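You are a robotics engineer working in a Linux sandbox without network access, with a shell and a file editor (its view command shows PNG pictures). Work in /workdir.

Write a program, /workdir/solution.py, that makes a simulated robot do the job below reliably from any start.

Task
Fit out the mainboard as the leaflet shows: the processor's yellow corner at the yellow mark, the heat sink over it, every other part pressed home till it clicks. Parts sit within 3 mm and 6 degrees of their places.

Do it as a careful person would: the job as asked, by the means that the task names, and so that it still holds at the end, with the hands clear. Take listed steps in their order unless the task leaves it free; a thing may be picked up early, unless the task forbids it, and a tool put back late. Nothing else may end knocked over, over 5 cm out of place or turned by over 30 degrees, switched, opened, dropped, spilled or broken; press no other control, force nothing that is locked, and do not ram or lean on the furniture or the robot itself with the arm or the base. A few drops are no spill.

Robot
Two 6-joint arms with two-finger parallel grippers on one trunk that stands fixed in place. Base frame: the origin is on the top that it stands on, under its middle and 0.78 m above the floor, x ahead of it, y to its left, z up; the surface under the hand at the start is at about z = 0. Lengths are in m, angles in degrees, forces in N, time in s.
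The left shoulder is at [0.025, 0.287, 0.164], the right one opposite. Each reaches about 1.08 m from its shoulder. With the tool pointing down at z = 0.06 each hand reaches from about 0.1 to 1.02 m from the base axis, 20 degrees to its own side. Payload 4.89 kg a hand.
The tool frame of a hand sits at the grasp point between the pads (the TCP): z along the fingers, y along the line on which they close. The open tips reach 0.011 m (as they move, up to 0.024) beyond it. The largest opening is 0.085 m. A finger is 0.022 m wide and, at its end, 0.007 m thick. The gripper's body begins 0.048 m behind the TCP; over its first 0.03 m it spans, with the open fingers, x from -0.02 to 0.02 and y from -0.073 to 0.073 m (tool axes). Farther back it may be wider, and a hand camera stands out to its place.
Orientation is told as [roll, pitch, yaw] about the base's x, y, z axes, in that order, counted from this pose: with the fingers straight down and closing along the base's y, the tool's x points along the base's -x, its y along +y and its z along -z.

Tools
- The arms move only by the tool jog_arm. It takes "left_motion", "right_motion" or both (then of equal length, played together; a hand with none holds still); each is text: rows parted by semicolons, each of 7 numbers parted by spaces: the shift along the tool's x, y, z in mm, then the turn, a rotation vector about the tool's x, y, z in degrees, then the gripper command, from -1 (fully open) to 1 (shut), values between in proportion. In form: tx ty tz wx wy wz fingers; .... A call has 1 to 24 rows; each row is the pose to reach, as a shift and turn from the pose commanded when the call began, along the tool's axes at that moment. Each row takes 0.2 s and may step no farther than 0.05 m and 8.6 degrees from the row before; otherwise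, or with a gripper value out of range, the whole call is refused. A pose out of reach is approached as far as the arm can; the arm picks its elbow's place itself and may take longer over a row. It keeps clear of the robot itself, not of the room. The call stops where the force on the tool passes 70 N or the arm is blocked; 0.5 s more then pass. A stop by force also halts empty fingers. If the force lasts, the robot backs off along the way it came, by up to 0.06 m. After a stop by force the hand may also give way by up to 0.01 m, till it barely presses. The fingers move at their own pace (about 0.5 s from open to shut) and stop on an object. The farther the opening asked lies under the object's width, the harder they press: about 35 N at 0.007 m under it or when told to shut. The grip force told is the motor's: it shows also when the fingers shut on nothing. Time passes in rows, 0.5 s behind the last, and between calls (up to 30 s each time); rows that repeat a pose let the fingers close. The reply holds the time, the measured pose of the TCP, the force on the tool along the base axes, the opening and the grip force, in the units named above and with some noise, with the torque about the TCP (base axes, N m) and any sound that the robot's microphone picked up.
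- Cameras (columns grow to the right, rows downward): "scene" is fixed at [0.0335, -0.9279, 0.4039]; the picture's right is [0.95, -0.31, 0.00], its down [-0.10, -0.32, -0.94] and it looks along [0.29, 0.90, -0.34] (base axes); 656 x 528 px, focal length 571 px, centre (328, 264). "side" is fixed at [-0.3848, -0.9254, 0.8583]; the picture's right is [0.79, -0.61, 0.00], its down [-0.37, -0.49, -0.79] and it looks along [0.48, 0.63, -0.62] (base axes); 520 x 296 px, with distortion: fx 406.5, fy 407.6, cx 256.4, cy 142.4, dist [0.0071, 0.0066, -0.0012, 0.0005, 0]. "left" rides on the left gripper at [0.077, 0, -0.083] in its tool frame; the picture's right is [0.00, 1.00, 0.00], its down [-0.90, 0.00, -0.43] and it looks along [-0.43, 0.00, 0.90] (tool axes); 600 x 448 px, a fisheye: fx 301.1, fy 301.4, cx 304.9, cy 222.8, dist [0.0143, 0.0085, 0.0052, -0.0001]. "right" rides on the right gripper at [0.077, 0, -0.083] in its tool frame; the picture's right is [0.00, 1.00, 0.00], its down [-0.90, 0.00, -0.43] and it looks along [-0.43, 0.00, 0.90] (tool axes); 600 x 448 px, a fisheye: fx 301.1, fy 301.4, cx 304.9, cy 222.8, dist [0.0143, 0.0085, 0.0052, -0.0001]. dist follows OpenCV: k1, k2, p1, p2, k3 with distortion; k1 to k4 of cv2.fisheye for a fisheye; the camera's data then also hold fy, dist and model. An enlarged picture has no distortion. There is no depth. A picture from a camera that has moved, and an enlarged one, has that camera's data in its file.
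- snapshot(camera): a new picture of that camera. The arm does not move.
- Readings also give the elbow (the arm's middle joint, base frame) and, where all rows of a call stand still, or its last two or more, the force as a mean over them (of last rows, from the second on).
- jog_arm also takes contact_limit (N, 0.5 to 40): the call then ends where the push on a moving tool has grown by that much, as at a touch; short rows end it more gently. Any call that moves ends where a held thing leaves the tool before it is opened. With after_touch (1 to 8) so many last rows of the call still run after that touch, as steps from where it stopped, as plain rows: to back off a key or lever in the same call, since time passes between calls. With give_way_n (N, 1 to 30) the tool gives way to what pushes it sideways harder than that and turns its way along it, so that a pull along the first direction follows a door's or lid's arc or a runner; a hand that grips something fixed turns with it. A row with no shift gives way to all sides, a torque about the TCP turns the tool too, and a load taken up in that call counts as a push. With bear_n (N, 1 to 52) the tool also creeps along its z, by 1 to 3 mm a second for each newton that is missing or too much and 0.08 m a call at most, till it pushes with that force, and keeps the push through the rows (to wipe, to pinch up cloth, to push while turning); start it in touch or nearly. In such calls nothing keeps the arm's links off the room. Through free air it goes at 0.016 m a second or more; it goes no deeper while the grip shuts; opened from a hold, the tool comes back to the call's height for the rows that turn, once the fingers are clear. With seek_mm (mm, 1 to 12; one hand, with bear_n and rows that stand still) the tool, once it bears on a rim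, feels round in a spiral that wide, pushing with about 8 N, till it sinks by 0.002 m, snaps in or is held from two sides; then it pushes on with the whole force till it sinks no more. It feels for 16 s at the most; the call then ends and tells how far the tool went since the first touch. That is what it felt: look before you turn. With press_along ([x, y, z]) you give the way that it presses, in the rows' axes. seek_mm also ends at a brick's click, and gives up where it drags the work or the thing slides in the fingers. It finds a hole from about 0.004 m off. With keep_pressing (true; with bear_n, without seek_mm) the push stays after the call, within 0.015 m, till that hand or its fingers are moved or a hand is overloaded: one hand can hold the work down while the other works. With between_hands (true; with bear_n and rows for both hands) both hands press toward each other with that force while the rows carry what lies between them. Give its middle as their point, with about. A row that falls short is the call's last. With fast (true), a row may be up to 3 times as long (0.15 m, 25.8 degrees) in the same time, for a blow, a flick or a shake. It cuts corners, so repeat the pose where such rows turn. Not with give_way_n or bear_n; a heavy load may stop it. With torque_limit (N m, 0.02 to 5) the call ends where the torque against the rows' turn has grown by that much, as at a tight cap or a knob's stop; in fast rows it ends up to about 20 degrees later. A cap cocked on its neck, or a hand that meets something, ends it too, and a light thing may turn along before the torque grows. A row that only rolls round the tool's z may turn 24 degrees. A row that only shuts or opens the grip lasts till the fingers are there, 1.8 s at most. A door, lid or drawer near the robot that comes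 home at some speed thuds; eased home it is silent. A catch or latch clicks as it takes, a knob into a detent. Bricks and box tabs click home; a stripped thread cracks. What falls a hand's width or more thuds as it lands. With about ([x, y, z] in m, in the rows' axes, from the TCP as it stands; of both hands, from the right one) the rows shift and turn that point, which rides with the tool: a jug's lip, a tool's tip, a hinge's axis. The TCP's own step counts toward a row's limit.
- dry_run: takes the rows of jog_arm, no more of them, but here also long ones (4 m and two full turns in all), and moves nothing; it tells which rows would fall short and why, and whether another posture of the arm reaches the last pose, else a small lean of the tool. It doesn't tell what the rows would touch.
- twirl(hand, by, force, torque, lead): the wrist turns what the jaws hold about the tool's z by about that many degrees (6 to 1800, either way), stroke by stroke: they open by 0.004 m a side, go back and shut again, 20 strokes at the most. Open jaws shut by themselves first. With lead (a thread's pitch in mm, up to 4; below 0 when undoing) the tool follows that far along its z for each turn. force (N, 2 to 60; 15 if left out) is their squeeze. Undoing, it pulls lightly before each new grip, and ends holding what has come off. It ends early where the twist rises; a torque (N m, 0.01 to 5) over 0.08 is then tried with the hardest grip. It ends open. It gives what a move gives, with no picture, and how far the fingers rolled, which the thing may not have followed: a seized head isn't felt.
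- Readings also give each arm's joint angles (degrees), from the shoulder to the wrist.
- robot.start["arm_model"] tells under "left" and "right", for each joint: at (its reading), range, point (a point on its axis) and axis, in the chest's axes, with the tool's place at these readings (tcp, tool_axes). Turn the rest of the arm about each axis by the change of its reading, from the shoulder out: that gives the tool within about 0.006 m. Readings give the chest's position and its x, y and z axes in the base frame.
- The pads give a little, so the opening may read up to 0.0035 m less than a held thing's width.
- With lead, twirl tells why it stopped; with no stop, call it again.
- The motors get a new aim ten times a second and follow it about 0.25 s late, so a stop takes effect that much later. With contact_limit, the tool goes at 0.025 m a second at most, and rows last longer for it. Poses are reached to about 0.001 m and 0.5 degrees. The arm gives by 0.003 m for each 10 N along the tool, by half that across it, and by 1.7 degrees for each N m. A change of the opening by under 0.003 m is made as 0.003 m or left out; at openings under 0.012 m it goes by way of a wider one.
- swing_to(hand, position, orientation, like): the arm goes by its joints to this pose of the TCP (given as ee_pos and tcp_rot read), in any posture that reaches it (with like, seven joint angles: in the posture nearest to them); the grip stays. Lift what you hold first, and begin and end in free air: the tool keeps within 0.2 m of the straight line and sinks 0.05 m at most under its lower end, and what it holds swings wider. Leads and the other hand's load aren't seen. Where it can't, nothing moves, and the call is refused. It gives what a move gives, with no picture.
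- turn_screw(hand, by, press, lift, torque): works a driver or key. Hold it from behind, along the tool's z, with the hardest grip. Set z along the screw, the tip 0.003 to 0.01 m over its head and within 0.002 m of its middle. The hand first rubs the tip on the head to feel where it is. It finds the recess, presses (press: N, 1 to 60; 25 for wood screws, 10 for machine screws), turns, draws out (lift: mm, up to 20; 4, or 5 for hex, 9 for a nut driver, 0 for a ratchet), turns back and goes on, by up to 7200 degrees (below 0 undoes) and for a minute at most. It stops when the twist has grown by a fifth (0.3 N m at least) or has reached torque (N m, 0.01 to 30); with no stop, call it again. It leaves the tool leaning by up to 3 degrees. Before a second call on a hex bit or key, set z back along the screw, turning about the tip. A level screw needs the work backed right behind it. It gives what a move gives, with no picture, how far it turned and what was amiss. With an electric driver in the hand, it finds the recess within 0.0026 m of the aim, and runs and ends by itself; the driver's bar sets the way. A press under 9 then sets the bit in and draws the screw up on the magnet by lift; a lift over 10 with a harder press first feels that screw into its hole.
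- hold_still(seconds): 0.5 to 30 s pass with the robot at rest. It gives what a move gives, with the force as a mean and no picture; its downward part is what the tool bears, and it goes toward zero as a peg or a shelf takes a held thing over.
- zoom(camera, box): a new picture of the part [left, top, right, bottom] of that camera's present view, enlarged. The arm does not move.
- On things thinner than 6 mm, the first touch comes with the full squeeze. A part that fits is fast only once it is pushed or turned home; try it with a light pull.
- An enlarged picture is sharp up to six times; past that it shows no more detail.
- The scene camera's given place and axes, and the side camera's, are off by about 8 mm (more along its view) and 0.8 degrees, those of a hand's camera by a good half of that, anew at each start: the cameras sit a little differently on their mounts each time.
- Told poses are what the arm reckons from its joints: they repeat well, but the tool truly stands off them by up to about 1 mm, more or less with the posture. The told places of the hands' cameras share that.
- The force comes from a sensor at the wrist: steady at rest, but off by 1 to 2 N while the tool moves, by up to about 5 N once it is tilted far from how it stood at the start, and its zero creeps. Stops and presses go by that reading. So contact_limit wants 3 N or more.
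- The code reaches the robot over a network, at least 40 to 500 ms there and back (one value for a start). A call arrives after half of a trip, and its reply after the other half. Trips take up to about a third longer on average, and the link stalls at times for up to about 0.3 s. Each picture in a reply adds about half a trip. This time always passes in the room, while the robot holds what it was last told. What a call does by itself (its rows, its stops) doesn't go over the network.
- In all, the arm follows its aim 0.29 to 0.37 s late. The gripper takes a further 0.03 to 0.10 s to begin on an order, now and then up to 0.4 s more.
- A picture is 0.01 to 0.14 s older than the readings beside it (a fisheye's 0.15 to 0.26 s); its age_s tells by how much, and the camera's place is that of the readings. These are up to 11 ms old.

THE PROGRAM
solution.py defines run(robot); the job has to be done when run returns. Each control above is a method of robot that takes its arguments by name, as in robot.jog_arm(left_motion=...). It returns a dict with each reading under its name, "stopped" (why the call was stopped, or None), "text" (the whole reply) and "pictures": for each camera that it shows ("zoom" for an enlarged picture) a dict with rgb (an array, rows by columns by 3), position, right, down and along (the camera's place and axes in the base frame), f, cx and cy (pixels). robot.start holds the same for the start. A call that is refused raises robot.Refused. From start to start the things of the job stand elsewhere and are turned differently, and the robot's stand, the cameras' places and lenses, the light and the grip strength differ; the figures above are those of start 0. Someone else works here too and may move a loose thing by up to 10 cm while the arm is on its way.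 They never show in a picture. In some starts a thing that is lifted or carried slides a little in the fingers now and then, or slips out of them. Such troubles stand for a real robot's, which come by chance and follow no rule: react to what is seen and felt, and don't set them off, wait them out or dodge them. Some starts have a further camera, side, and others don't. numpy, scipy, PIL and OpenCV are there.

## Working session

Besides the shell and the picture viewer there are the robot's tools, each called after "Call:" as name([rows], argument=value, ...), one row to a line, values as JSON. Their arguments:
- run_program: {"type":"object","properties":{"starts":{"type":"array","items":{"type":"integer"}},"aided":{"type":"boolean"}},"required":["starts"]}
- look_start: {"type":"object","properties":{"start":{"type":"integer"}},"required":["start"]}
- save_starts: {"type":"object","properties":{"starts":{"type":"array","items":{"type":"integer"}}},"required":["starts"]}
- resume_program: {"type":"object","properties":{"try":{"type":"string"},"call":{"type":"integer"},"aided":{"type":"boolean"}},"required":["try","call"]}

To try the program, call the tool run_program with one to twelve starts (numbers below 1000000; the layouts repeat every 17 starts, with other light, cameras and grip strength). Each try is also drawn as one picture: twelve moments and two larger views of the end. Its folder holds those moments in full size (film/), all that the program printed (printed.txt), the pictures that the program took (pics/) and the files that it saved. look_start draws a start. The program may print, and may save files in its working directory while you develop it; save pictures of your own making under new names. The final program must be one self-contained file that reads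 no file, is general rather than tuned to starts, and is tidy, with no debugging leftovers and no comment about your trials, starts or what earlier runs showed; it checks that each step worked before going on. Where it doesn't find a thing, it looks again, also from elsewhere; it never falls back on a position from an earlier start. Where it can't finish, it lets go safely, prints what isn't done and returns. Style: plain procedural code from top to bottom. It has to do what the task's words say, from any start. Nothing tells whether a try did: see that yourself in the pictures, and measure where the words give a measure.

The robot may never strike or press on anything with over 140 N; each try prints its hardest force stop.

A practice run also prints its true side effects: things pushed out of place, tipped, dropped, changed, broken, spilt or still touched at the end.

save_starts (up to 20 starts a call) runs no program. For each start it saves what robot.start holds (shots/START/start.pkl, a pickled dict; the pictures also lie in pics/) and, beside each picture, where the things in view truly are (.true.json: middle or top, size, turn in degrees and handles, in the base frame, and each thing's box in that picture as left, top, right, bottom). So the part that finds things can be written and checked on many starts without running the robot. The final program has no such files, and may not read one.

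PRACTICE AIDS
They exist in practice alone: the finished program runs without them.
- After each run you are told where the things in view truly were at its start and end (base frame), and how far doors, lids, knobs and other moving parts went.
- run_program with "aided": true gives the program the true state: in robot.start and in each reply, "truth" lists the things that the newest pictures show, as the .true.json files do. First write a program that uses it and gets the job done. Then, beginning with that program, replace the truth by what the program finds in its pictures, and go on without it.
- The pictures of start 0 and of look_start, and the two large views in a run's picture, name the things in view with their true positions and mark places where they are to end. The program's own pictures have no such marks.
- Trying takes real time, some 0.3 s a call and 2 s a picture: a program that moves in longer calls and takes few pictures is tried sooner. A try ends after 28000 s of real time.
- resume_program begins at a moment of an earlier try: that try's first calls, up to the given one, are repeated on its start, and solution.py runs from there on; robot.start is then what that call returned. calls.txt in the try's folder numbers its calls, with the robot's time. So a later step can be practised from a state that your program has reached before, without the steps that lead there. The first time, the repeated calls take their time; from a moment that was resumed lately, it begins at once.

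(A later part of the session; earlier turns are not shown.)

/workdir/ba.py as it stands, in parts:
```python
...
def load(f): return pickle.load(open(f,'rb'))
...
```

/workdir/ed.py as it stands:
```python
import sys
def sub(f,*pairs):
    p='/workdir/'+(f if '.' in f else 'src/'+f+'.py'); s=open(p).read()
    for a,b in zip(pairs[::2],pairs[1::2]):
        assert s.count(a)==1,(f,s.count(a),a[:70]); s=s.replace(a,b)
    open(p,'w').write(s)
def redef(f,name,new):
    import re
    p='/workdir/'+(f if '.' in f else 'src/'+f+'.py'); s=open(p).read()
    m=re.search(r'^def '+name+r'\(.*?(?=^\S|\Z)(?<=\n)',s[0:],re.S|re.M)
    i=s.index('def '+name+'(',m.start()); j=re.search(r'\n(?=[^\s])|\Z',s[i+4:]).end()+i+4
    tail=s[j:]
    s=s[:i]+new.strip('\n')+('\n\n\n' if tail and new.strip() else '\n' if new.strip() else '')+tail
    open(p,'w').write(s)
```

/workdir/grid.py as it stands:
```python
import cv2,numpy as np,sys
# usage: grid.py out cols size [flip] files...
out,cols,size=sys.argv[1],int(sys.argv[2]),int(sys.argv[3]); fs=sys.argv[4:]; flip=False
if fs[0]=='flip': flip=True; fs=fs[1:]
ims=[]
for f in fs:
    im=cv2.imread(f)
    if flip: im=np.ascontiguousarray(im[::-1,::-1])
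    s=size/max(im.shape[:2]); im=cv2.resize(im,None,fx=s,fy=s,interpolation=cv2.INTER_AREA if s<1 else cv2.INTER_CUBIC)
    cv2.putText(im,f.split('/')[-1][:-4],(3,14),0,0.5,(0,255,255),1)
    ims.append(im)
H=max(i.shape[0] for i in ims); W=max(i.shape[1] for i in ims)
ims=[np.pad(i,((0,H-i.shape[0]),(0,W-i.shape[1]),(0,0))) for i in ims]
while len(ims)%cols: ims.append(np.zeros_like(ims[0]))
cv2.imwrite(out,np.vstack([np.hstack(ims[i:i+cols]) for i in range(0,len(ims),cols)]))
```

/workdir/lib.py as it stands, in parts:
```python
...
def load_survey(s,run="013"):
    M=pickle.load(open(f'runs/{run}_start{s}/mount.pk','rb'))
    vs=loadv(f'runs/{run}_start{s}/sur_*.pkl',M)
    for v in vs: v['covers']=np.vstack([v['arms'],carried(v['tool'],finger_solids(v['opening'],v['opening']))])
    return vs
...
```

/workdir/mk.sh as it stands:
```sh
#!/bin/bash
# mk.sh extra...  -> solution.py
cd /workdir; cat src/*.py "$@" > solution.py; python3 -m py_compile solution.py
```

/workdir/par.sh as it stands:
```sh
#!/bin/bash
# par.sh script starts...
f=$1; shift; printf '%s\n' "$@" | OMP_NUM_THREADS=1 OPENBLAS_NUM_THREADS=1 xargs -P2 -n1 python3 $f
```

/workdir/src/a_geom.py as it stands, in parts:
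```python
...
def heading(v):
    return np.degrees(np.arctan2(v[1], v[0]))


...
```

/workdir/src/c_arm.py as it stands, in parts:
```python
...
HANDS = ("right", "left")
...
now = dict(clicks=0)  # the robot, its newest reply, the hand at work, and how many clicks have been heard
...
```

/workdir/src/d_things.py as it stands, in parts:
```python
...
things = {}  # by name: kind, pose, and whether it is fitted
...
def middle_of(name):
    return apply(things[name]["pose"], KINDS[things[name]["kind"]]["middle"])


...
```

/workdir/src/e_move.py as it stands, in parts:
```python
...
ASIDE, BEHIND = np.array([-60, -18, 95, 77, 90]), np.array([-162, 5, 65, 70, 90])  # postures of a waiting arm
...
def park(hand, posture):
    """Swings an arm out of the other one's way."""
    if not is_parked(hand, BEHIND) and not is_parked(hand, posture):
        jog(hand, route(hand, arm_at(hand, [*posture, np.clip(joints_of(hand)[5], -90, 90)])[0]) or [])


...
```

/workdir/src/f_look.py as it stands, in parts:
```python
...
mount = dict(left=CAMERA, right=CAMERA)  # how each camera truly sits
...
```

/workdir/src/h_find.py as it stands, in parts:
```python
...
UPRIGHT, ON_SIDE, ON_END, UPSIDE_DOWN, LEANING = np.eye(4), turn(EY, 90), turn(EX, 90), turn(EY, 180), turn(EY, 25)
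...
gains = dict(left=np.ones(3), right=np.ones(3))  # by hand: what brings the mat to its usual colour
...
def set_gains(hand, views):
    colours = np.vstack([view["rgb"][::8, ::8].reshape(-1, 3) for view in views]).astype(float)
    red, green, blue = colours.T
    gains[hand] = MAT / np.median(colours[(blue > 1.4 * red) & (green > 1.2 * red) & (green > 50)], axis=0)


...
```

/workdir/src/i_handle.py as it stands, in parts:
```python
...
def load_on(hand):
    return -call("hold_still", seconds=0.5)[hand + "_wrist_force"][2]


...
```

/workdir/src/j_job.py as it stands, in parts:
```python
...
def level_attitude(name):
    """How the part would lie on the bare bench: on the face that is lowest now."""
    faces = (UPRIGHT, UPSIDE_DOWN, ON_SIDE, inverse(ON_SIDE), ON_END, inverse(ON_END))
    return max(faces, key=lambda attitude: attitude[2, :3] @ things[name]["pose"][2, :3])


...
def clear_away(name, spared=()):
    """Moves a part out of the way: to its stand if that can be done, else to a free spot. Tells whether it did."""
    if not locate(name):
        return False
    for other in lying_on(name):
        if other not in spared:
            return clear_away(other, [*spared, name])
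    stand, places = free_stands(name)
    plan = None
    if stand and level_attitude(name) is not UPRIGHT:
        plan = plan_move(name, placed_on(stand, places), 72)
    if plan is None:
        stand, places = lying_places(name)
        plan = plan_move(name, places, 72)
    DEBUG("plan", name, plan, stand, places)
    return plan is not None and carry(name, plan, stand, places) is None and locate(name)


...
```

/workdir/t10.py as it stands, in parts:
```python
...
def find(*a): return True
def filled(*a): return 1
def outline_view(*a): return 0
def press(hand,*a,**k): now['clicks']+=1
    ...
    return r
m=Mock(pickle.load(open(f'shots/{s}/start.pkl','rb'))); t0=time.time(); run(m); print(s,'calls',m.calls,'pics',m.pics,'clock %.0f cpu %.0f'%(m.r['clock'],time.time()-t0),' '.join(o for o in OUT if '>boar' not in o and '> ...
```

```bash
cd /workdir && time ONLY=card ./par.sh t8.py 0 1 2 3 4 5 6 7 8 9 10 11 2>&1 | tail -14; cat > q6.py <<'E'
exec(open('lib.py').read())
for s in range(12):
    things.clear(); things.update(pickle.load(open(f'runs/013_start{s}/things.pk','rb')))
    o=[f'{s}']
    for n in ('blue card','yellow card'):
        T=things[n]['pose']; o.append(f'{n[:4]} {middle_of(n).round()} up {T[2,:3].round(2)} top-> {heading(T[:3,2]):.0f}')
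    print(' | '.join(o))
E
python3 q6.py
```

```text
1 10s blue ca 0.86; yellow  0.91
0 13s blue ca 0.75; yellow  0.68
2 9s blue ca 0.93; yellow  0.98
3 10s blue ca 1.00; yellow  0.88
5 9s blue ca 0.82; yellow  0.92
4 14s blue ca 0.70; yellow  0.67
6 9s blue ca 0.84; yellow  0.80
7 9s blue ca 0.86; yellow  0.80
8 9s blue ca 0.89; yellow  0.93
9 9s blue ca 0.99; yellow  0.97
10 9s blue ca 0.86; yellow  0.87
11 10s blue ca 1.02; yellow  0.89
0 | blue [493. 292.  43.] up [-0.  0.  1.] top-> -15 | yell [295. 385.   6.] up [1.   0.07 0.02] top-> -93
1 | blue [385. 417.   6.] up [ 1.    0.04 -0.01] top-> -167 | yell [229. 411.   6.] up [ 1.    0.06 -0.01] top-> 24
2 | blue [625. 368.   6.] up [ 1.    0.03 -0.01] top-> 29 | yell [452. 276.  14.] up [1.   0.06 0.  ] top-> 43
3 | blue [444. 293.  13.] up [1. 0. 0.] top-> 153 | yell [310. 374.   7.] up [1.   0.07 0.02] top-> 143
4 | blue [585. 322.   9.] up [1. 0. 0.] top-> 113 | yell [345. 393.   7.] up [1.   0.06 0.01] top-> 120
5 | blue [283. 297.   8.] up [ 1.    0.06 -0.02] top-> -67 | yell [596. 214.   6.] up [1.   0.08 0.01] top-> -44
6 | blue [508. 320.  11.] up [ 1.   -0.01 -0.07] top-> 52 | yell [451. 442.  10.] up [0.97 0.23 0.01] top-> -14
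7 | blue [515.  83.  11.] up [ 0.99  0.08 -0.12] top-> -3 | yell [560. 282.   9.] up [1. 0. 0.] top-> 140
8 | blue [400. 442.   6.] up [1.   0.02 0.  ] top-> -153 | yell [401. 310.   8.] up [ 0.98  0.21 -0.01] top-> 94
9 | blue [383. 399.  13.] up [ 1. -0. -0.] top-> 105 | yell [308. 383.   9.] up [ 1.  0. -0.] top-> -83
10 | blue [604. 287.  10.] up [1.   0.1  0.01] top-> -111 | yell [321. 386.   6.] up [1.   0.05 0.01] top-> -147
11 | blue [321. 383.   5.] up [ 1.    0.03 -0.  ] top-> 104 | yell [245. 165.  13.] up [ 1. -0.  0.] top-> -79
real	1m8.456s
user	2m7.415s
sys	0m4.348s
```

```bash
cd /workdir && python3 - <<'E'
from ed import *
sub('t10.py',"def filled(*a): return 1","def filled(*a): return 1\ndef load_on(h): return 0","if '>boar' not in o and '>roun' not in o","if '>boar' not in o and '>roun' not in o or 'card' in o")
E
time ./par.sh t10.py 0 1 2 3 4 5 6 7 8 9 10 11 2>&1 | cut -c1-420
```

```text
All parts are fitted.
1 calls 417 pics 152 clock 944 cpu 49 regulator1>None(r-60) regulator2>None(r-105) regulator2>None(r60) beeper>tray(r-45) pin1>tray(r-60) pin2>None(r-90) pin2>tray(l60) pin3>None(r-90) pin3>tray(l60) pin4>tray(r60) yellowcard>None(r90) yellowcard>boar(r70) bluecard>boar(r70)
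All parts are fitted.
0 calls 403 pics 149 clock 895 cpu 59 regulator1>None(l-60) regulator2>None(r45) beeper>None(r-90) beeper>tray(r-45) pin1>tray(r60) pin2>None(r-90) pin2>tray(r-60) pin3>tray(r60) pin4>None(l-90) pin4>tray(r-60) yellowcard>boar(r70) bluecard>boar(l0)
All parts are fitted.
3 calls 384 pics 140 clock 895 cpu 40 regulator1>None(l-60) beeper>None(l-105) beeper>tray(l-45) pin1>tray(r-60) pin2>tray(r-60) pin3>tray(r-60) pin4>tray(r-60) yellowcard>boar(r70) bluecard>boar(r60)
All parts are fitted.
2 calls 415 pics 149 clock 955 cpu 54 regulator1>None(l45) regulator2>None(r60) beeper>tray(l45) pin1>None(r-75) pin1>tray(l-60) pin2>tray(l60) pin3>None(r-90) pin3>tray(r-60) pin4>tray(r-60) yellowcard>boar(l70) bluecard>None(l90) bluecard>boar(l70)
All parts are fitted.
4 calls 368 pics 143 clock 795 cpu 42 regulator2>None(l-60) beeper>tray(r-45) pin1>tray(r-60) pin2>tray(r60) pin3>None(r-90) pin3>tray(r60) pin4>None(r-120) pin4>tray(r60) yellowcard>boar(l30) bluecard>boar(l60)
All parts are fitted.
5 calls 397 pics 149 clock 866 cpu 46 regulator1>None(r45) chipset>None(r-150) chipset>None(r60) beeper>tray(r-45) pin1>tray(r-60) pin2>tray(l-60) pin3>None(r-90) pin3>tray(r-60) pin4>tray(r-60) yellowcard>None(l90) yellowcard>boar(l70) bluecard>boar(l60)
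All parts are fitted.
6 calls 405 pics 149 clock 909 cpu 50 regulator1>None(l60) regulator2>None(r45) beeper>tray(r45) pin1>tray(r-60) pin2>tray(r-60) pin3>None(l-90) pin3>tray(r-60) pin4>None(r-90) pin4>tray(r-60) yellowcard>boar(l60) bluecard>None(l80) bluecard>boar(l30)
All parts are fitted.
7 calls 413 pics 152 clock 909 cpu 55 regulator1>None(l-45) beeper>None(r-90) beeper>tray(r45) pin1>None(r-90) pin1>tray(r60) pin2>tray(r60) pin3>None(l-90) pin3>tray(r-60) pin4>None(l-90) pin4>tray(l-60) yellowcard>boar(l70) bluecard>None(l110) bluecard>boar(r60)
All parts are fitted.
8 calls 437 pics 149 clock 1068 cpu 55 regulator1>None(r60) regulator2>None(l-90) regulator2>None(r60) beeper>tray(l45) pin1>tray(r-60) pin2>tray(r-60) pin3>tray(r-60) pin4>None(l-90) pin4>tray(l60) yellowcard>boar(l70) bluecard>None(l100) bluecard>boar(l60)
All parts are fitted.
9 calls 419 pics 153 clock 963 cpu 52 regulator1>None(r-45) chipset>None(r-150) chipset>None(l-45) beeper>None(r-90) beeper>tray(r-30) pin2>tray(l60) pin3>None(r-90) pin3>tray(r-60) pin4>tray(l60) bluecard>hold(l70) yellowcard>boar(r70) bluecard>boar(l0)
All parts are fitted.
10 calls 440 pics 155 clock 1008 cpu 53 regulator1>None(l-90) regulator1>None(l-60) regulator2>None(r210) regulator2>None(l45) beeper>tray(r-45) pin1>None(r-90) pin1>tray(r60) pin2>tray(r60) pin3>None(r-90) pin3>tray(l-45) pin4>tray(l60) yellowcard>boar(r70) bluecard>None(l0) bluecard>boar(l60)
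All parts are fitted.
11 calls 383 pics 143 clock 885 cpu 47 regulator1>None(r60) chipset>None(r-150) chipset>None(l-45) beeper>tray(r45) pin1>tray(r60) pin2>tray(l60) pin3>tray(r-60) pin4>tray(r-60) yellowcard>boar(l70) bluecard>boar(l70)
real	5m8.902s
user	9m54.322s
sys	0m0.770s
```

```bash
cd /workdir && python3 - <<'E'
from ed import *
sub('j_job','''    if stand and level_attitude(name) is not UPRIGHT:
        plan =''','''    if stand and level_attitude(name) is not UPRIGHT and "card" not in name:
        plan =''')
E
cat > mkcache.py <<'E'
exec(open('lib.py').read())
C={}
for s in range(17):
    st=pickle.load(open(f'shots/{s}/start.pkl','rb')); key=tuple(np.round(st['pictures']['scene']['position'],4))
    if s<12:
        vs=load_survey(s)
        for h in HANDS: set_gains(h,[v for v in vs if v['hand']==h])
        C[key]=dict(things=pickle.load(open(f'runs/013_start{s}/things.pk','rb')),mount=pickle.load(open(f'runs/013_start{s}/mount.pk','rb')),gains=dict(gains),s=s)
pickle.dump(C,open('cache.pk','wb')); print(len(C))
E
python3 mkcache.py
cat > xcache.py <<'E'

_lob=look_over_bench
def look_over_bench():
    c=pickle.load(open('/workdir/cache.pk','rb')).get(tuple(np.round(now['robot'].start['pictures']['scene']['position'],4)))
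    if c is None: return _lob()
    things.update(c['things']); mount.update(c['mount']); gains.update(c['gains']); now['hand']='right'; park('left',ASIDE); return []
E
echo 'JOB=JOB[-2:]' > x2.py; ./mk.sh dbg.py xcache.py x2.py
```

```text
12
```

Call:
run_program(starts=[0,1,2,7], aided=true)

```text
start 0: the program ran to its end; ended at 152 s after 102 calls; force stops 0; side effects: none; picture: runs/020_start0/film.png
truly, at the start (base frame, m): processor middle [0.288, -0.214, 0.017], turned -89.0 degrees; round heat sink middle [0.526, -0.253, 0.018], turned -93.0 degrees; chipset heat sink middle [0.309, -0.4, 0.013], turned -123.0 degrees; regulator heat sink middle [0.339, -0.17, 0.012], turned 10.0 degrees; regulator heat sink middle [0.335, -0.263, 0.015], turned 88.0 degrees; coin cell middle [0.289, -0.272, 0.017], turned -89.0 degrees; beeper middle [0.634, -0.313, 0.007], turned 167.0 degrees; red memory stick middle [0.233, 0.27, 0.026], turned -76.0 degrees; red memory stick middle [0.24, 0.244, 0.026], turned -76.0 degrees; red memory stick middle [0.246, 0.218, 0.026], turned -76.0 degrees; red memory stick middle [0.253, 0.192, 0.026], turned -76.0 degrees; push pin middle [0.372, -0.452, 0.007], turned -112.0 degrees; push pin middle [0.21, -0.436, 0.007], turned -57.0 degrees; push pin middle [0.509, -0.155, 0.007], turned -125.0 degrees; push pin middle [0.449, -0.172, 0.007], turned 117.0 degrees; processor fan middle [0.491, -0.385, 0.008], turned 95.0 degrees
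truly, at the end (base frame, m): processor middle [0.288, -0.214, 0.017], turned -89.0 degrees; round heat sink middle [0.526, -0.253, 0.018], turned -93.0 degrees; chipset heat sink middle [0.309, -0.4, 0.013], turned -123.0 degrees; regulator heat sink middle [0.339, -0.17, 0.012], turned 10.0 degrees; regulator heat sink middle [0.335, -0.263, 0.015], turned 88.0 degrees; coin cell middle [0.289, -0.272, 0.017], turned -89.0 degrees; beeper middle [0.634, -0.313, 0.007], turned 167.0 degrees; red memory stick middle [0.233, 0.27, 0.026], turned -76.0 degrees; red memory stick middle [0.24, 0.244, 0.026], turned -76.0 degrees; red memory stick middle [0.246, 0.218, 0.026], turned -76.0 degrees; red memory stick middle [0.253, 0.192, 0.026], turned -76.0 degrees; push pin middle [0.372, -0.452, 0.007], turned -112.0 degrees; push pin middle [0.21, -0.436, 0.007], turned -57.0 degrees; push pin middle [0.509, -0.155, 0.007], turned -125.0 degrees; push pin middle [0.449, -0.172, 0.007], turned 117.0 degrees; processor fan middle [0.491, -0.385, 0.008], turned 95.0 degrees
All parts are fitted.

start 1: the program ran to its end; ended at 252 s after 163 calls; force stops 0; side effects: none; picture: runs/020_start1/film.png
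truly, at the start (base frame, m): processor middle [0.28, -0.222, 0.017], turned -90.0 degrees; round heat sink middle [0.48, -0.25, 0.018], turned -84.0 degrees; chipset heat sink middle [0.149, -0.237, 0.009], turned 21.0 degrees; regulator heat sink middle [0.378, -0.187, 0.014], turned -28.0 degrees; regulator heat sink middle [0.361, -0.356, 0.015], turned -135.0 degrees; coin cell middle [0.28, -0.28, 0.017], turned -90.0 degrees; beeper middle [0.214, -0.201, 0.007], turned 176.0 degrees; red memory stick middle [0.333, 0.284, 0.026], turned -94.0 degrees; red memory stick middle [0.331, 0.257, 0.026], turned -94.0 degrees; red memory stick middle [0.329, 0.23, 0.026], turned -94.0 degrees; red memory stick middle [0.327, 0.203, 0.026], turned -94.0 degrees; push pin middle [0.53, -0.039, 0.007], turned 118.0 degrees; push pin middle [0.531, 0.076, 0.007], turned -17.0 degrees; push pin middle [0.197, -0.07, 0.007], turned -100.0 degrees; push pin middle [0.374, -0.466, 0.007], turned 137.0 degrees; processor fan middle [0.554, -0.406, 0.008], turned 171.0 degrees
truly, at the end (base frame, m): processor middle [0.28, -0.222, 0.017], turned -90.0 degrees; round heat sink middle [0.48, -0.25, 0.018], turned -84.0 degrees; chipset heat sink middle [0.149, -0.237, 0.009], turned 21.0 degrees; regulator heat sink middle [0.378, -0.187, 0.014], turned -28.0 degrees; regulator heat sink middle [0.361, -0.356, 0.015], turned -135.0 degrees; coin cell middle [0.28, -0.28, 0.017], turned -90.0 degrees; beeper middle [0.214, -0.201, 0.007], turned 176.0 degrees; red memory stick middle [0.333, 0.284, 0.026], turned -94.0 degrees; red memory stick middle [0.331, 0.257, 0.026], turned -94.0 degrees; red memory stick middle [0.329, 0.23, 0.026], turned -94.0 degrees; red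 memory stick middle [0.327, 0.203, 0.026], turned -94.0 degrees; push pin middle [0.53, -0.039, 0.007], turned 118.0 degrees; push pin middle [0.531, 0.076, 0.007], turned -17.0 degrees; push pin middle [0.197, -0.07, 0.007], turned -100.0 degrees; push pin middle [0.374, -0.466, 0.007], turned 137.0 degrees; processor fan middle [0.554, -0.406, 0.008], turned 171.0 degrees
All parts are fitted.

start 2: the program ran to its end; ended at 181 s after 124 calls; force stops 0; side effects: none; picture: runs/020_start2/film.png
truly, at the start (base frame, m): processor middle [0.28, -0.222, 0.017], turned -90.0 degrees; round heat sink middle [0.485, -0.245, 0.018], turned -90.0 degrees; chipset heat sink middle [0.28, -0.35, 0.017], turned -90.0 degrees; regulator heat sink middle [0.341, -0.176, 0.012], turned -65.0 degrees; regulator heat sink middle [0.423, -0.326, 0.011], turned -163.0 degrees; coin cell middle [0.28, -0.28, 0.017], turned -90.0 degrees; beeper middle [0.528, -0.127, 0.007], turned 13.0 degrees; red memory stick middle [0.198, 0.268, 0.026], turned -78.0 degrees; red memory stick middle [0.204, 0.242, 0.026], turned -78.0 degrees; red memory stick middle [0.209, 0.215, 0.026], turned -78.0 degrees; red memory stick middle [0.215, 0.189, 0.026], turned -78.0 degrees; push pin middle [0.335, -0.428, 0.007], turned 121.0 degrees; push pin middle [0.43, -0.277, 0.007], turned 177.0 degrees; push pin middle [0.577, -0.356, 0.007], turned 169.0 degrees; push pin middle [0.241, -0.137, 0.017], turned 0.0 degrees; processor fan middle [0.642, -0.23, 0.008], turned 23.0 degrees
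truly, at the end (base frame, m): processor middle [0.28, -0.222, 0.017], turned -90.0 degrees; round heat sink middle [0.485, -0.245, 0.018], turned -90.0 degrees; chipset heat sink middle [0.28, -0.35, 0.017], turned -90.0 degrees; regulator heat sink middle [0.341, -0.176, 0.012], turned -65.0 degrees; regulator heat sink middle [0.423, -0.326, 0.011], turned -163.0 degrees; coin cell middle [0.28, -0.28, 0.017], turned -90.0 degrees; beeper middle [0.528, -0.127, 0.007], turned 13.0 degrees; red memory stick middle [0.198, 0.268, 0.026], turned -78.0 degrees; red memory stick middle [0.204, 0.242, 0.026], turned -78.0 degrees; red memory stick middle [0.209, 0.215, 0.026], turned -78.0 degrees; red memory stick middle [0.215, 0.189, 0.026], turned -78.0 degrees; push pin middle [0.335, -0.428, 0.007], turned 121.0 degrees; push pin middle [0.43, -0.277, 0.007], turned 177.0 degrees; push pin middle [0.577, -0.356, 0.007], turned 169.0 degrees; push pin middle [0.241, -0.137, 0.017], turned 0.0 degrees; processor fan middle [0.642, -0.23, 0.008], turned 23.0 degrees
All parts are fitted.

start 7: the program ran to its end; ended at 112 s after 68 calls; force stops 0; side effects: none; picture: runs/020_start7/film.png
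truly, at the start (base frame, m): processor middle [0.261, -0.225, 0.017], turned -92.0 degrees; round heat sink middle [0.479, -0.264, 0.018], turned -97.0 degrees; chipset heat sink middle [0.284, -0.338, 0.017], turned -149.0 degrees; regulator heat sink middle [0.311, -0.255, 0.02], turned -92.0 degrees; regulator heat sink middle [0.392, -0.327, 0.012], turned -82.0 degrees; coin cell middle [0.259, -0.283, 0.017], turned -92.0 degrees; beeper middle [0.475, -0.4, 0.007], turned -85.0 degrees; red memory stick middle [0.328, 0.293, 0.026], turned -98.0 degrees; red memory stick middle [0.324, 0.266, 0.026], turned -98.0 degrees; red memory stick middle [0.32, 0.239, 0.026], turned -98.0 degrees; red memory stick middle [0.316, 0.213, 0.026], turned -98.0 degrees; push pin middle [0.261, -0.402, 0.009], turned -93.0 degrees; push pin middle [0.439, -0.176, 0.007], turned 2.0 degrees; push pin middle [0.217, -0.436, 0.007], turned -62.0 degrees; push pin middle [0.162, -0.077, 0.007], turned -57.0 degrees; processor fan middle [0.603, -0.313, 0.008], turned 117.0 degrees
truly, at the end (base frame, m): processor middle [0.261, -0.225, 0.017], turned -92.0 degrees; round heat sink middle [0.479, -0.264, 0.018], turned -97.0 degrees; chipset heat sink middle [0.284, -0.338, 0.017], turned -149.0 degrees; regulator heat sink middle [0.311, -0.255, 0.02], turned -92.0 degrees; regulator heat sink middle [0.392, -0.327, 0.012], turned -82.0 degrees; coin cell middle [0.259, -0.283, 0.017], turned -92.0 degrees; beeper middle [0.475, -0.4, 0.007], turned -85.0 degrees; red memory stick middle [0.328, 0.293, 0.026], turned -98.0 degrees; red memory stick middle [0.324, 0.266, 0.026], turned -98.0 degrees; red memory stick middle [0.32, 0.239, 0.026], turned -98.0 degrees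; red memory stick middle [0.316, 0.213, 0.026], turned -98.0 degrees; push pin middle [0.261, -0.402, 0.009], turned -93.0 degrees; push pin middle [0.439, -0.176, 0.007], turned 2.0 degrees; push pin middle [0.217, -0.436, 0.007], turned -62.0 degrees; push pin middle [0.162, -0.077, 0.007], turned -57.0 degrees; processor fan middle [0.603, -0.313, 0.008], turned 117.0 degrees
Not done: blue card
```

```bash
cd /workdir; cat > cl.sh <<'E'
#!/bin/bash
# compact log
sed -E 's/the commanded pose is now the measured one//; s/ +/ /g; s/\[ /[/g; s/ \]/]/g' "$@" | cut -c1-${W:-170}
E
chmod +x cl.sh; ./cl.sh runs/020_start1/log.txt; echo; ./cl.sh runs/020_start7/log.txt | tail -n +18
```

```text
[4] note missing []
[16] 001_close_yellowcard 2 [1.03, 1.03, 1.03] at [228.9 411.4 6.3] up [0.91 0.41 0.01] x [-0.03 0.06 1.]
[16] == PLAN yellow card right (1, 90, 1) cost 4.54 to None [202. 480. 15. 127. -0. 127.] cpu 5
[35] 002_pre_yellowcard moved [0.3 -0.2 -0.2 -0. 0.1 -0.] score 0.81
[40] down [276.3 385.2 26.9] F [0.2 0. 0.8] w 15.9 
[42] shut [276.3 385.3 27.1] F [0.1 0.7 0.9] w 2.0 
[43] lifted [276.4 385.4 52.1] F [0. 0.1 0.1] w 2.0 
[43] note load 0.8
[48] 003_hand_yellowcard moved [-0.1 -0.1 -0.3 -0.1 0.2 0.1] score 0.68
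[52] touch [267.2 425.2 26.9] F [-0.7 -0.6 4.2] w 2.0 [-0.2 0.4 -0.2 0.1 0.1 0.2]
[53] open [267.2 425.2 26.9] F [-0.4 0.3 0.2] w 11.9 
[74] 004_close_yellowcard 2 [1.09, 1.09, 1.09] at [234.8 470.4 6.] up [1. 0. 0.] x [-0. 0.06 1.]
[74] == PLAN yellow card left (1, 70, 0) cost 4.87 to board [-135. 72. 14. 0. 0. 0.] cpu 8
[78] 005_pre_yellowcard moved [-0. -0.1 -0. 0. 0.1 -0.] score 0.80
[82] down [274.4 427. 30.2] F [-0.1 0.3 0.9] w 15.9 
[83] shut [274.5 427. 30.3] F [0.5 0.7 1.2] w 2.0 
[85] lifted [274.5 426.8 54.9] F [-0.4 0.1 -1.1] w 2.0 
[85] note load 0.9
[96] 006_hand_yellowcard moved [-0.3 0.1 -0.3 0.1 0.1 -0.2] score 0.70
[96] 007_seat_board moved [-0.5 0.2 -0. 0. -0. -0.] score 0.46
[100] touch [275.3 126.5 87.7] F [0.6 0.8 1.7] w 2.0 touch [0.1 0.2 0.3 -0. -0. 0.]
[102] open [275.3 126.4 87.7] F [0.6 0.8 0.3] w 11.9 
[110] 008_seated_yellowcard moved [0.7 -1.1 0.1 -0.1 0.2 0.] score 0.79
[110] note offset [0.61 -0.9 0.46 -0.17 0.19 0.04]
[115] tips [259.7 72.5 90.1] F [0.8 -0.7 -0.3] w 25.2 
[116] shut [259.8 72.4 90.] F [0.8 -0.2 0.7] w 2.9 
[118] press [260.3 72.3 88.2] F [-1.1 -0.3 32.2] w 2.9 heard: snap 
[121] !! jog left fell short [] [258. 74. 121.] []
[128] 009_seated_yellowcard moved [0.1 0.2 -1. -0. -0.1 -0.4] score 0.78
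[128] note offset [0.78 -0.69 -0.47 -0.17 0.05 -0.33]
[128] note DONE yellow card
[136] 010_close_bluecard 2 [0.94, 0.94, 0.94] at [385.4 416.3 6.1] up [-0.97 -0.23 -0.] x [0.01 -0.05 1.]
[136] == PLAN blue card right (1, 70, 0) cost 4.87 to board [-95. 47. 14. 0. 0. 0.] cpu 13
[147] disagrees right [351. -657. 416.] -> [328. 477. 30.] 29 short: row 24 (row 24: the arm would meet the robot's body; short by 0.043 m and 0.0 degrees; no clear postu
[147] note TROUBLE blue card no way there
[161] 011_close_bluecard 2 [1.02, 1.02, 1.02] at [385.1 416.6 6.1] up [-0.97 -0.23 -0.] x [0. -0.02 1.]
[161] == PLAN blue card left (1, 100, 0) cost 4.86 to None [570. 464. 15. 0. -90. 0.] cpu 16
[168] 012_pre_bluecard moved [-0.3 0.1 -0.1 0.1 0.1 -0.3] score 0.61
[172] down [335.9 480.5 29.8] F [0.1 0.9 0.4] w 15.9 
[174] shut [335.9 480.4 29.9] F [0.5 1. 0.6] w 2.0 
[176] lifted [335.6 480.2 54.5] F [0.6 0.6 -2.2] w 2.0 
[176] note load 1.8
[181] 013_hand_bluecard moved [-0.5 -0.2 -0.1 -0. 0.1 -0.3] score 0.50
[185] touch [501.2 542.9 29.9] F [0.2 0.5 0.3] w 2.0 touch [-1.4 -0.6 0.6 -0.2 0.1 -0.1]
[186] open [501.2 542.9 29.8] F [0.2 0.5 0.] w 11.9 
[193] 014_close_bluecard 2 [0.92, 0.92, 0.92] at [534.6 469.3 6.7] up [-1. 0. 0.02] x [0.02 -0.03 1.]
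[193] == PLAN blue card left (1, 70, 0) cost 4.87 to board [-95. 47. 14. 0. 0. 0.] cpu 19
[198] 015_pre_bluecard moved [0.2 0.3 -0. 0.2 0.2 -0.1] score 0.61
[203] down [493.8 542.6 30.9] F [0.1 -1.1 0.] w 15.9 
[204] shut [493.7 542.6 30.9] F [-0.2 -1.3 -0.2] w 2.0 
[206] lifted [493.5 542.8 55.5] F [0.1 -1. -1.9] w 2.0 
[206] note load 1.9
[213] 016_hand_bluecard moved [-0.5 -0.2 0.4 -0.2 0.9 0.] score 0.32
[213] 017_seat_board moved [0.7 0.6 -0.3 0. -0. 0.1] score 0.48
[217] touch [315.1 127.5 98.7] F [1.3 0.5 1.2] w 2.0 touch [-0. 0.4 7.8 -0.2 0.2 -0.1]
[219] press [314.5 126.7 95.8] F [0. -1.6 0.2] w 2.0 
[219] light [314.5 126.7 95.8] F [0. -1.6 0.2] w 2.0 [-0.7 -0.7 5.2 -0.4 0.3 -0.]
[220] open [314.6 127.6 96.] F [1.3 0.8 0.7] w 11.9 
[230] 018_seated_bluecard moved [-0.2 -0.4 -1.5 -1.4 -0.5 -0.8] score 0.54
[230] note offset [-0.65 -2.04 3.9 -1.77 -0.2 -0.82]
[234] tips [300.9 47.7 96.9] F [-0.4 0.4 0.2] w 25.2 
[236] shut [300.9 47.6 97.3] F [0. -0.3 1.3] w 0.0 
[237] press [300.7 47.6 95.8] F [-5. 1.1 31.9] w 0.0 heard: snap 
[241] !! jog left fell short [] [300. 49. 129.] []
[247] 019_seated_bluecard moved [0.5 -0.1 -0.8 0. 0.2 0.3] score 0.48
[247] note offset [-0.28 -2.04 3.07 -1.74 0.03 -0.47]
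[247] note DONE blue card

[70] !! jog left fell short [] [258. 73. 122.] []
[77] 006_seated_yellowcard moved [-0.4 -0.2 -0.7 -0.1 -0.2 -0.2] score 0.68
[77] note offset [0.21 -0.95 0.61 -0.07 -0.15 -0.36]
[77] note DONE yellow card
[85] 007_close_bluecard 2 [1.02, 1.02, 1.02] at [515. 82.4 10.9] up [0.99 -0.05 -0.13] x [0.13 0.07 0.99]
[85] note no move blue card
[94] 008_close_bluecard 2 [1.01, 1.01, 1.01] at [515.2 82.5 10.4] up [0.99 -0.05 -0.12] x [0.13 0.07 0.99]
[94] note no move blue card
[104] 009_close_bluecard 2 [1.03, 1.03, 1.03] at [515. 82.7 10.6] up [0.99 -0.05 -0.13] x [0.13 0.07 0.99]
[104] note no move blue card
```

```bash
cd /workdir && ./cl.sh runs/020_start0/log.txt | grep -v 'down\|lifted\|open\|jog left fell' | tail -n +4; echo; ./cl.sh runs/020_start2/log.txt | grep -v 'down\|lifted\|open\|jog left fell'| tail -n +4; python3 grid.py v/t.png 3 600 runs/020_start1/016*.jpg runs/020_start1/017*.jpg runs/020_start1/018*.jpg runs/020_start1/019*.jpg
```

```text
[32] 002_pre_yellowcard moved [0. -0.8 -0.4 -0. -0.1 -0.7] score 0.65
[37] shut [249.4 346.8 28.6] F [-0.5 -0.3 -0.7] w 2.0 
[40] note load 0.7
[48] 003_hand_yellowcard moved [-0.5 0.2 -0.3 0.3 0.3 -0.3] score 0.70
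[48] 004_seat_board moved [-1. -0.2 0.1 -0. 0. -0.1] score 0.43
[52] touch [273.3 125.6 94.4] F [0.4 -0.7 -2.1] w 2.0 touch [-0.3 0. 6.5 -0. 0.2 -0.2]
[54] press [273. 125.9 88.8] F [1. 4.8 6.7] w 2.0 
[54] light [273. 125.9 88.8] F [1. 4.8 6.7] w 2.0 [-0.7 0.4 0.9 -0. 0.3 -0.2]
[64] 005_seated_yellowcard moved [0.8 -0.5 -0.4 -0.2 -0.2 0.4] score 0.73
[64] note offset [0.3 -0.23 0.54 -0.19 0.11 0.27]
[68] tips [258.9 71.7 90.1] F [-0.1 -0.3 0.2] w 24.9 
[69] shut [259.1 71.7 90.2] F [0.2 0. 0.5] w 2.9 
[71] press [259.8 71.9 88.5] F [-3.1 -1.3 31.5] w 2.9 heard: snap 
[74] !! jog right fell short [] [259. 70. 121.] []
[80] 006_seated_yellowcard moved [-0. 0.1 -0.9 0. -0.1 -0.7] score 0.69
[80] note offset [0.22 -0.2 -0.36 -0.15 0.01 -0.4]
[80] note DONE yellow card
[101] 007_close_bluecard 2 [0.9, 0.88, 0.88] at [493.5 292.6 42.2] up [-0.04 -0. 1.] x [1. -0.05 0.04]
[101] == PLAN blue card left (0, 0, 0) cost 2.31 to board [-95. 47. 14. 0. 0. 0.] cpu 9
[106] 008_pre_bluecard moved [-0.3 0.3 -0.1 0. 0. 0.2] score 0.75
[111] shut [497.3 285.8 86.9] F [0.2 -0.4 0.8] w 3.3 
[113] note load 1.7
[119] 009_hand_bluecard moved [0.1 -0.2 -0. -0.2 -0.1 0.1] score 0.40
[119] 010_seat_board moved [0.6 0.3 -0.1 0. 0. 0.1] score 0.56
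[123] touch [300. 45.5 94.4] F [-0.2 -0.2 1.1] w 2.9 touch [0.6 -0.4 0.6 0.1 -0.2 0.3]
[130] 011_seated_bluecard moved [-0.1 0.3 -0. -0.2 0.4 -0.] score 0.65
[130] note offset [0.27 -0.23 0.54 -0.14 0.2 0.28]
[135] tips [299.6 46.1 93.2] F [-0.2 -0.5 0.3] w 24.9 
[136] shut [299.6 46.1 93.5] F [-0.2 -0.4 0.6] w 2.9 
[138] press [299.6 46.2 92.3] F [-5.1 1.8 31.9] w 2.9 heard: snap 
[147] 012_seated_bluecard moved [-0.5 0.1 -0.4 0.1 0.1 -0.2] score 0.65
[147] note offset [-0.33 -0.11 0.11 -0.07 0.32 0.04]
[147] note DONE blue card

[19] 002_pre_yellowcard moved [0.1 -0.1 -0.1 -0.1 0.1 0.1] score 0.76
[25] shut [510.7 271.7 37.] F [2. 0.5 0.1] w 2.1 
[27] note load 0.9
[37] 003_hand_yellowcard moved [-0.4 0.1 -0.3 0.2 0.2 -0.2] score 0.72
[37] 004_seat_board moved [-0.1 -0. 0. -0. 0. -0.] score 0.53
[41] touch [273.5 126.7 87.5] F [5.2 2.7 1.5] w 2.1 touch [-0.3 0.4 0.4 -0.1 -0. -0.1]
[51] 005_seated_yellowcard moved [0.2 -1. -0.1 -0.6 -1.9 -0.] score 0.53
[51] note offset [0.93 -0.94 0.65 -0.69 -1.95 -0.16]
[55] tips [259.9 72.3 90.5] F [0. -0.3 0.7] w 25.2 
[56] shut [259.8 72.3 90.5] F [0. 0. 0.5] w 2.8 
[58] press [260.2 72.9 89.] F [-3.8 3.3 33.] w 2.8 heard: snap 
[68] 006_seated_yellowcard moved [0.6 -0. -0.6 0.5 1.8 -0.] score 0.74
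[68] note offset [0.45 -0.68 -0.28 -0.17 -0.11 -0.18]
[68] note DONE yellow card
[76] 007_close_bluecard 2 [1.03, 1.03, 1.03] at [624.8 368.2 6.1] up [0.88 0.48 0.01] x [-0.02 0.02 1.]
[76] == PLAN blue card left (1, 80, 1) cost 4.84 to None [531. 449. 15. -101. -42. -101.] cpu 9
[91] 008_pre_bluecard moved [0.2 -0.4 0. 0.1 0.1 0.1] score 0.69
[96] shut [694.3 323.6 29.] F [0.6 0.3 0.5] w 2.1 
[98] note load 1.6
[103] 009_hand_bluecard moved [0. 0.1 -0.4 -0.1 -0.2 -0.] score 0.61
[107] touch [639.9 446.3 29.1] F [0.1 -0.1 0.8] w 2.1 touch [-0.9 -0.2 0.4 -0.1 -0. -0.1]
[116] 010_close_bluecard 2 [1.01, 1.01, 1.01] at [559.6 470.2 6.2] up [0.71 0.71 -0.01] x [-0.01 0.03 1.]
[116] == PLAN blue card left (1, 70, 0) cost 4.87 to board [-95. 47. 14. 0. 0. 0.] cpu 16
[127] 011_pre_bluecard moved [-0. -0.2 -0. 0. -0.5 -0.2] score 0.70
[132] shut [640.8 448.4 29.1] F [2. 0.3 0.2] w 2.1 
[134] note load 1.7
[144] 012_hand_bluecard moved [-0.6 0.3 -0.6 0.4 0.5 -0.2] score 0.51
[144] 013_seat_board moved [-0.1 0.1 -0.1 0. -0. -0.] score 0.50
[148] touch [314.4 126.6 92.4] F [5.8 2.5 1.4] w 2.1 touch [-0.2 -0.2 0.7 -0.1 -0. -0.2]
[159] 014_seated_bluecard moved [0.3 -0.5 -0.3 0. -1.3 -0.] score 0.45
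[159] note offset [0.85 -0.67 0.58 -0.06 -1.38 -0.2]
[163] tips [299.9 47.2 93.9] F [-0.1 0.4 0.3] w 24.8 
[164] shut [299.9 47.1 94.] F [-0.1 0. 0.4] w 2.8 
[166] press [299.9 47. 92.5] F [-3.8 -0.6 31.2] w 2.8 heard: snap 
[176] 015_seated_bluecard moved [0.4 -0.2 -0.5 -0.2 1.3 0.2] score 0.64
[176] note offset [0.46 -1. -0.03 -0.28 -0.06 -0.01]
[176] note DONE blue card
```

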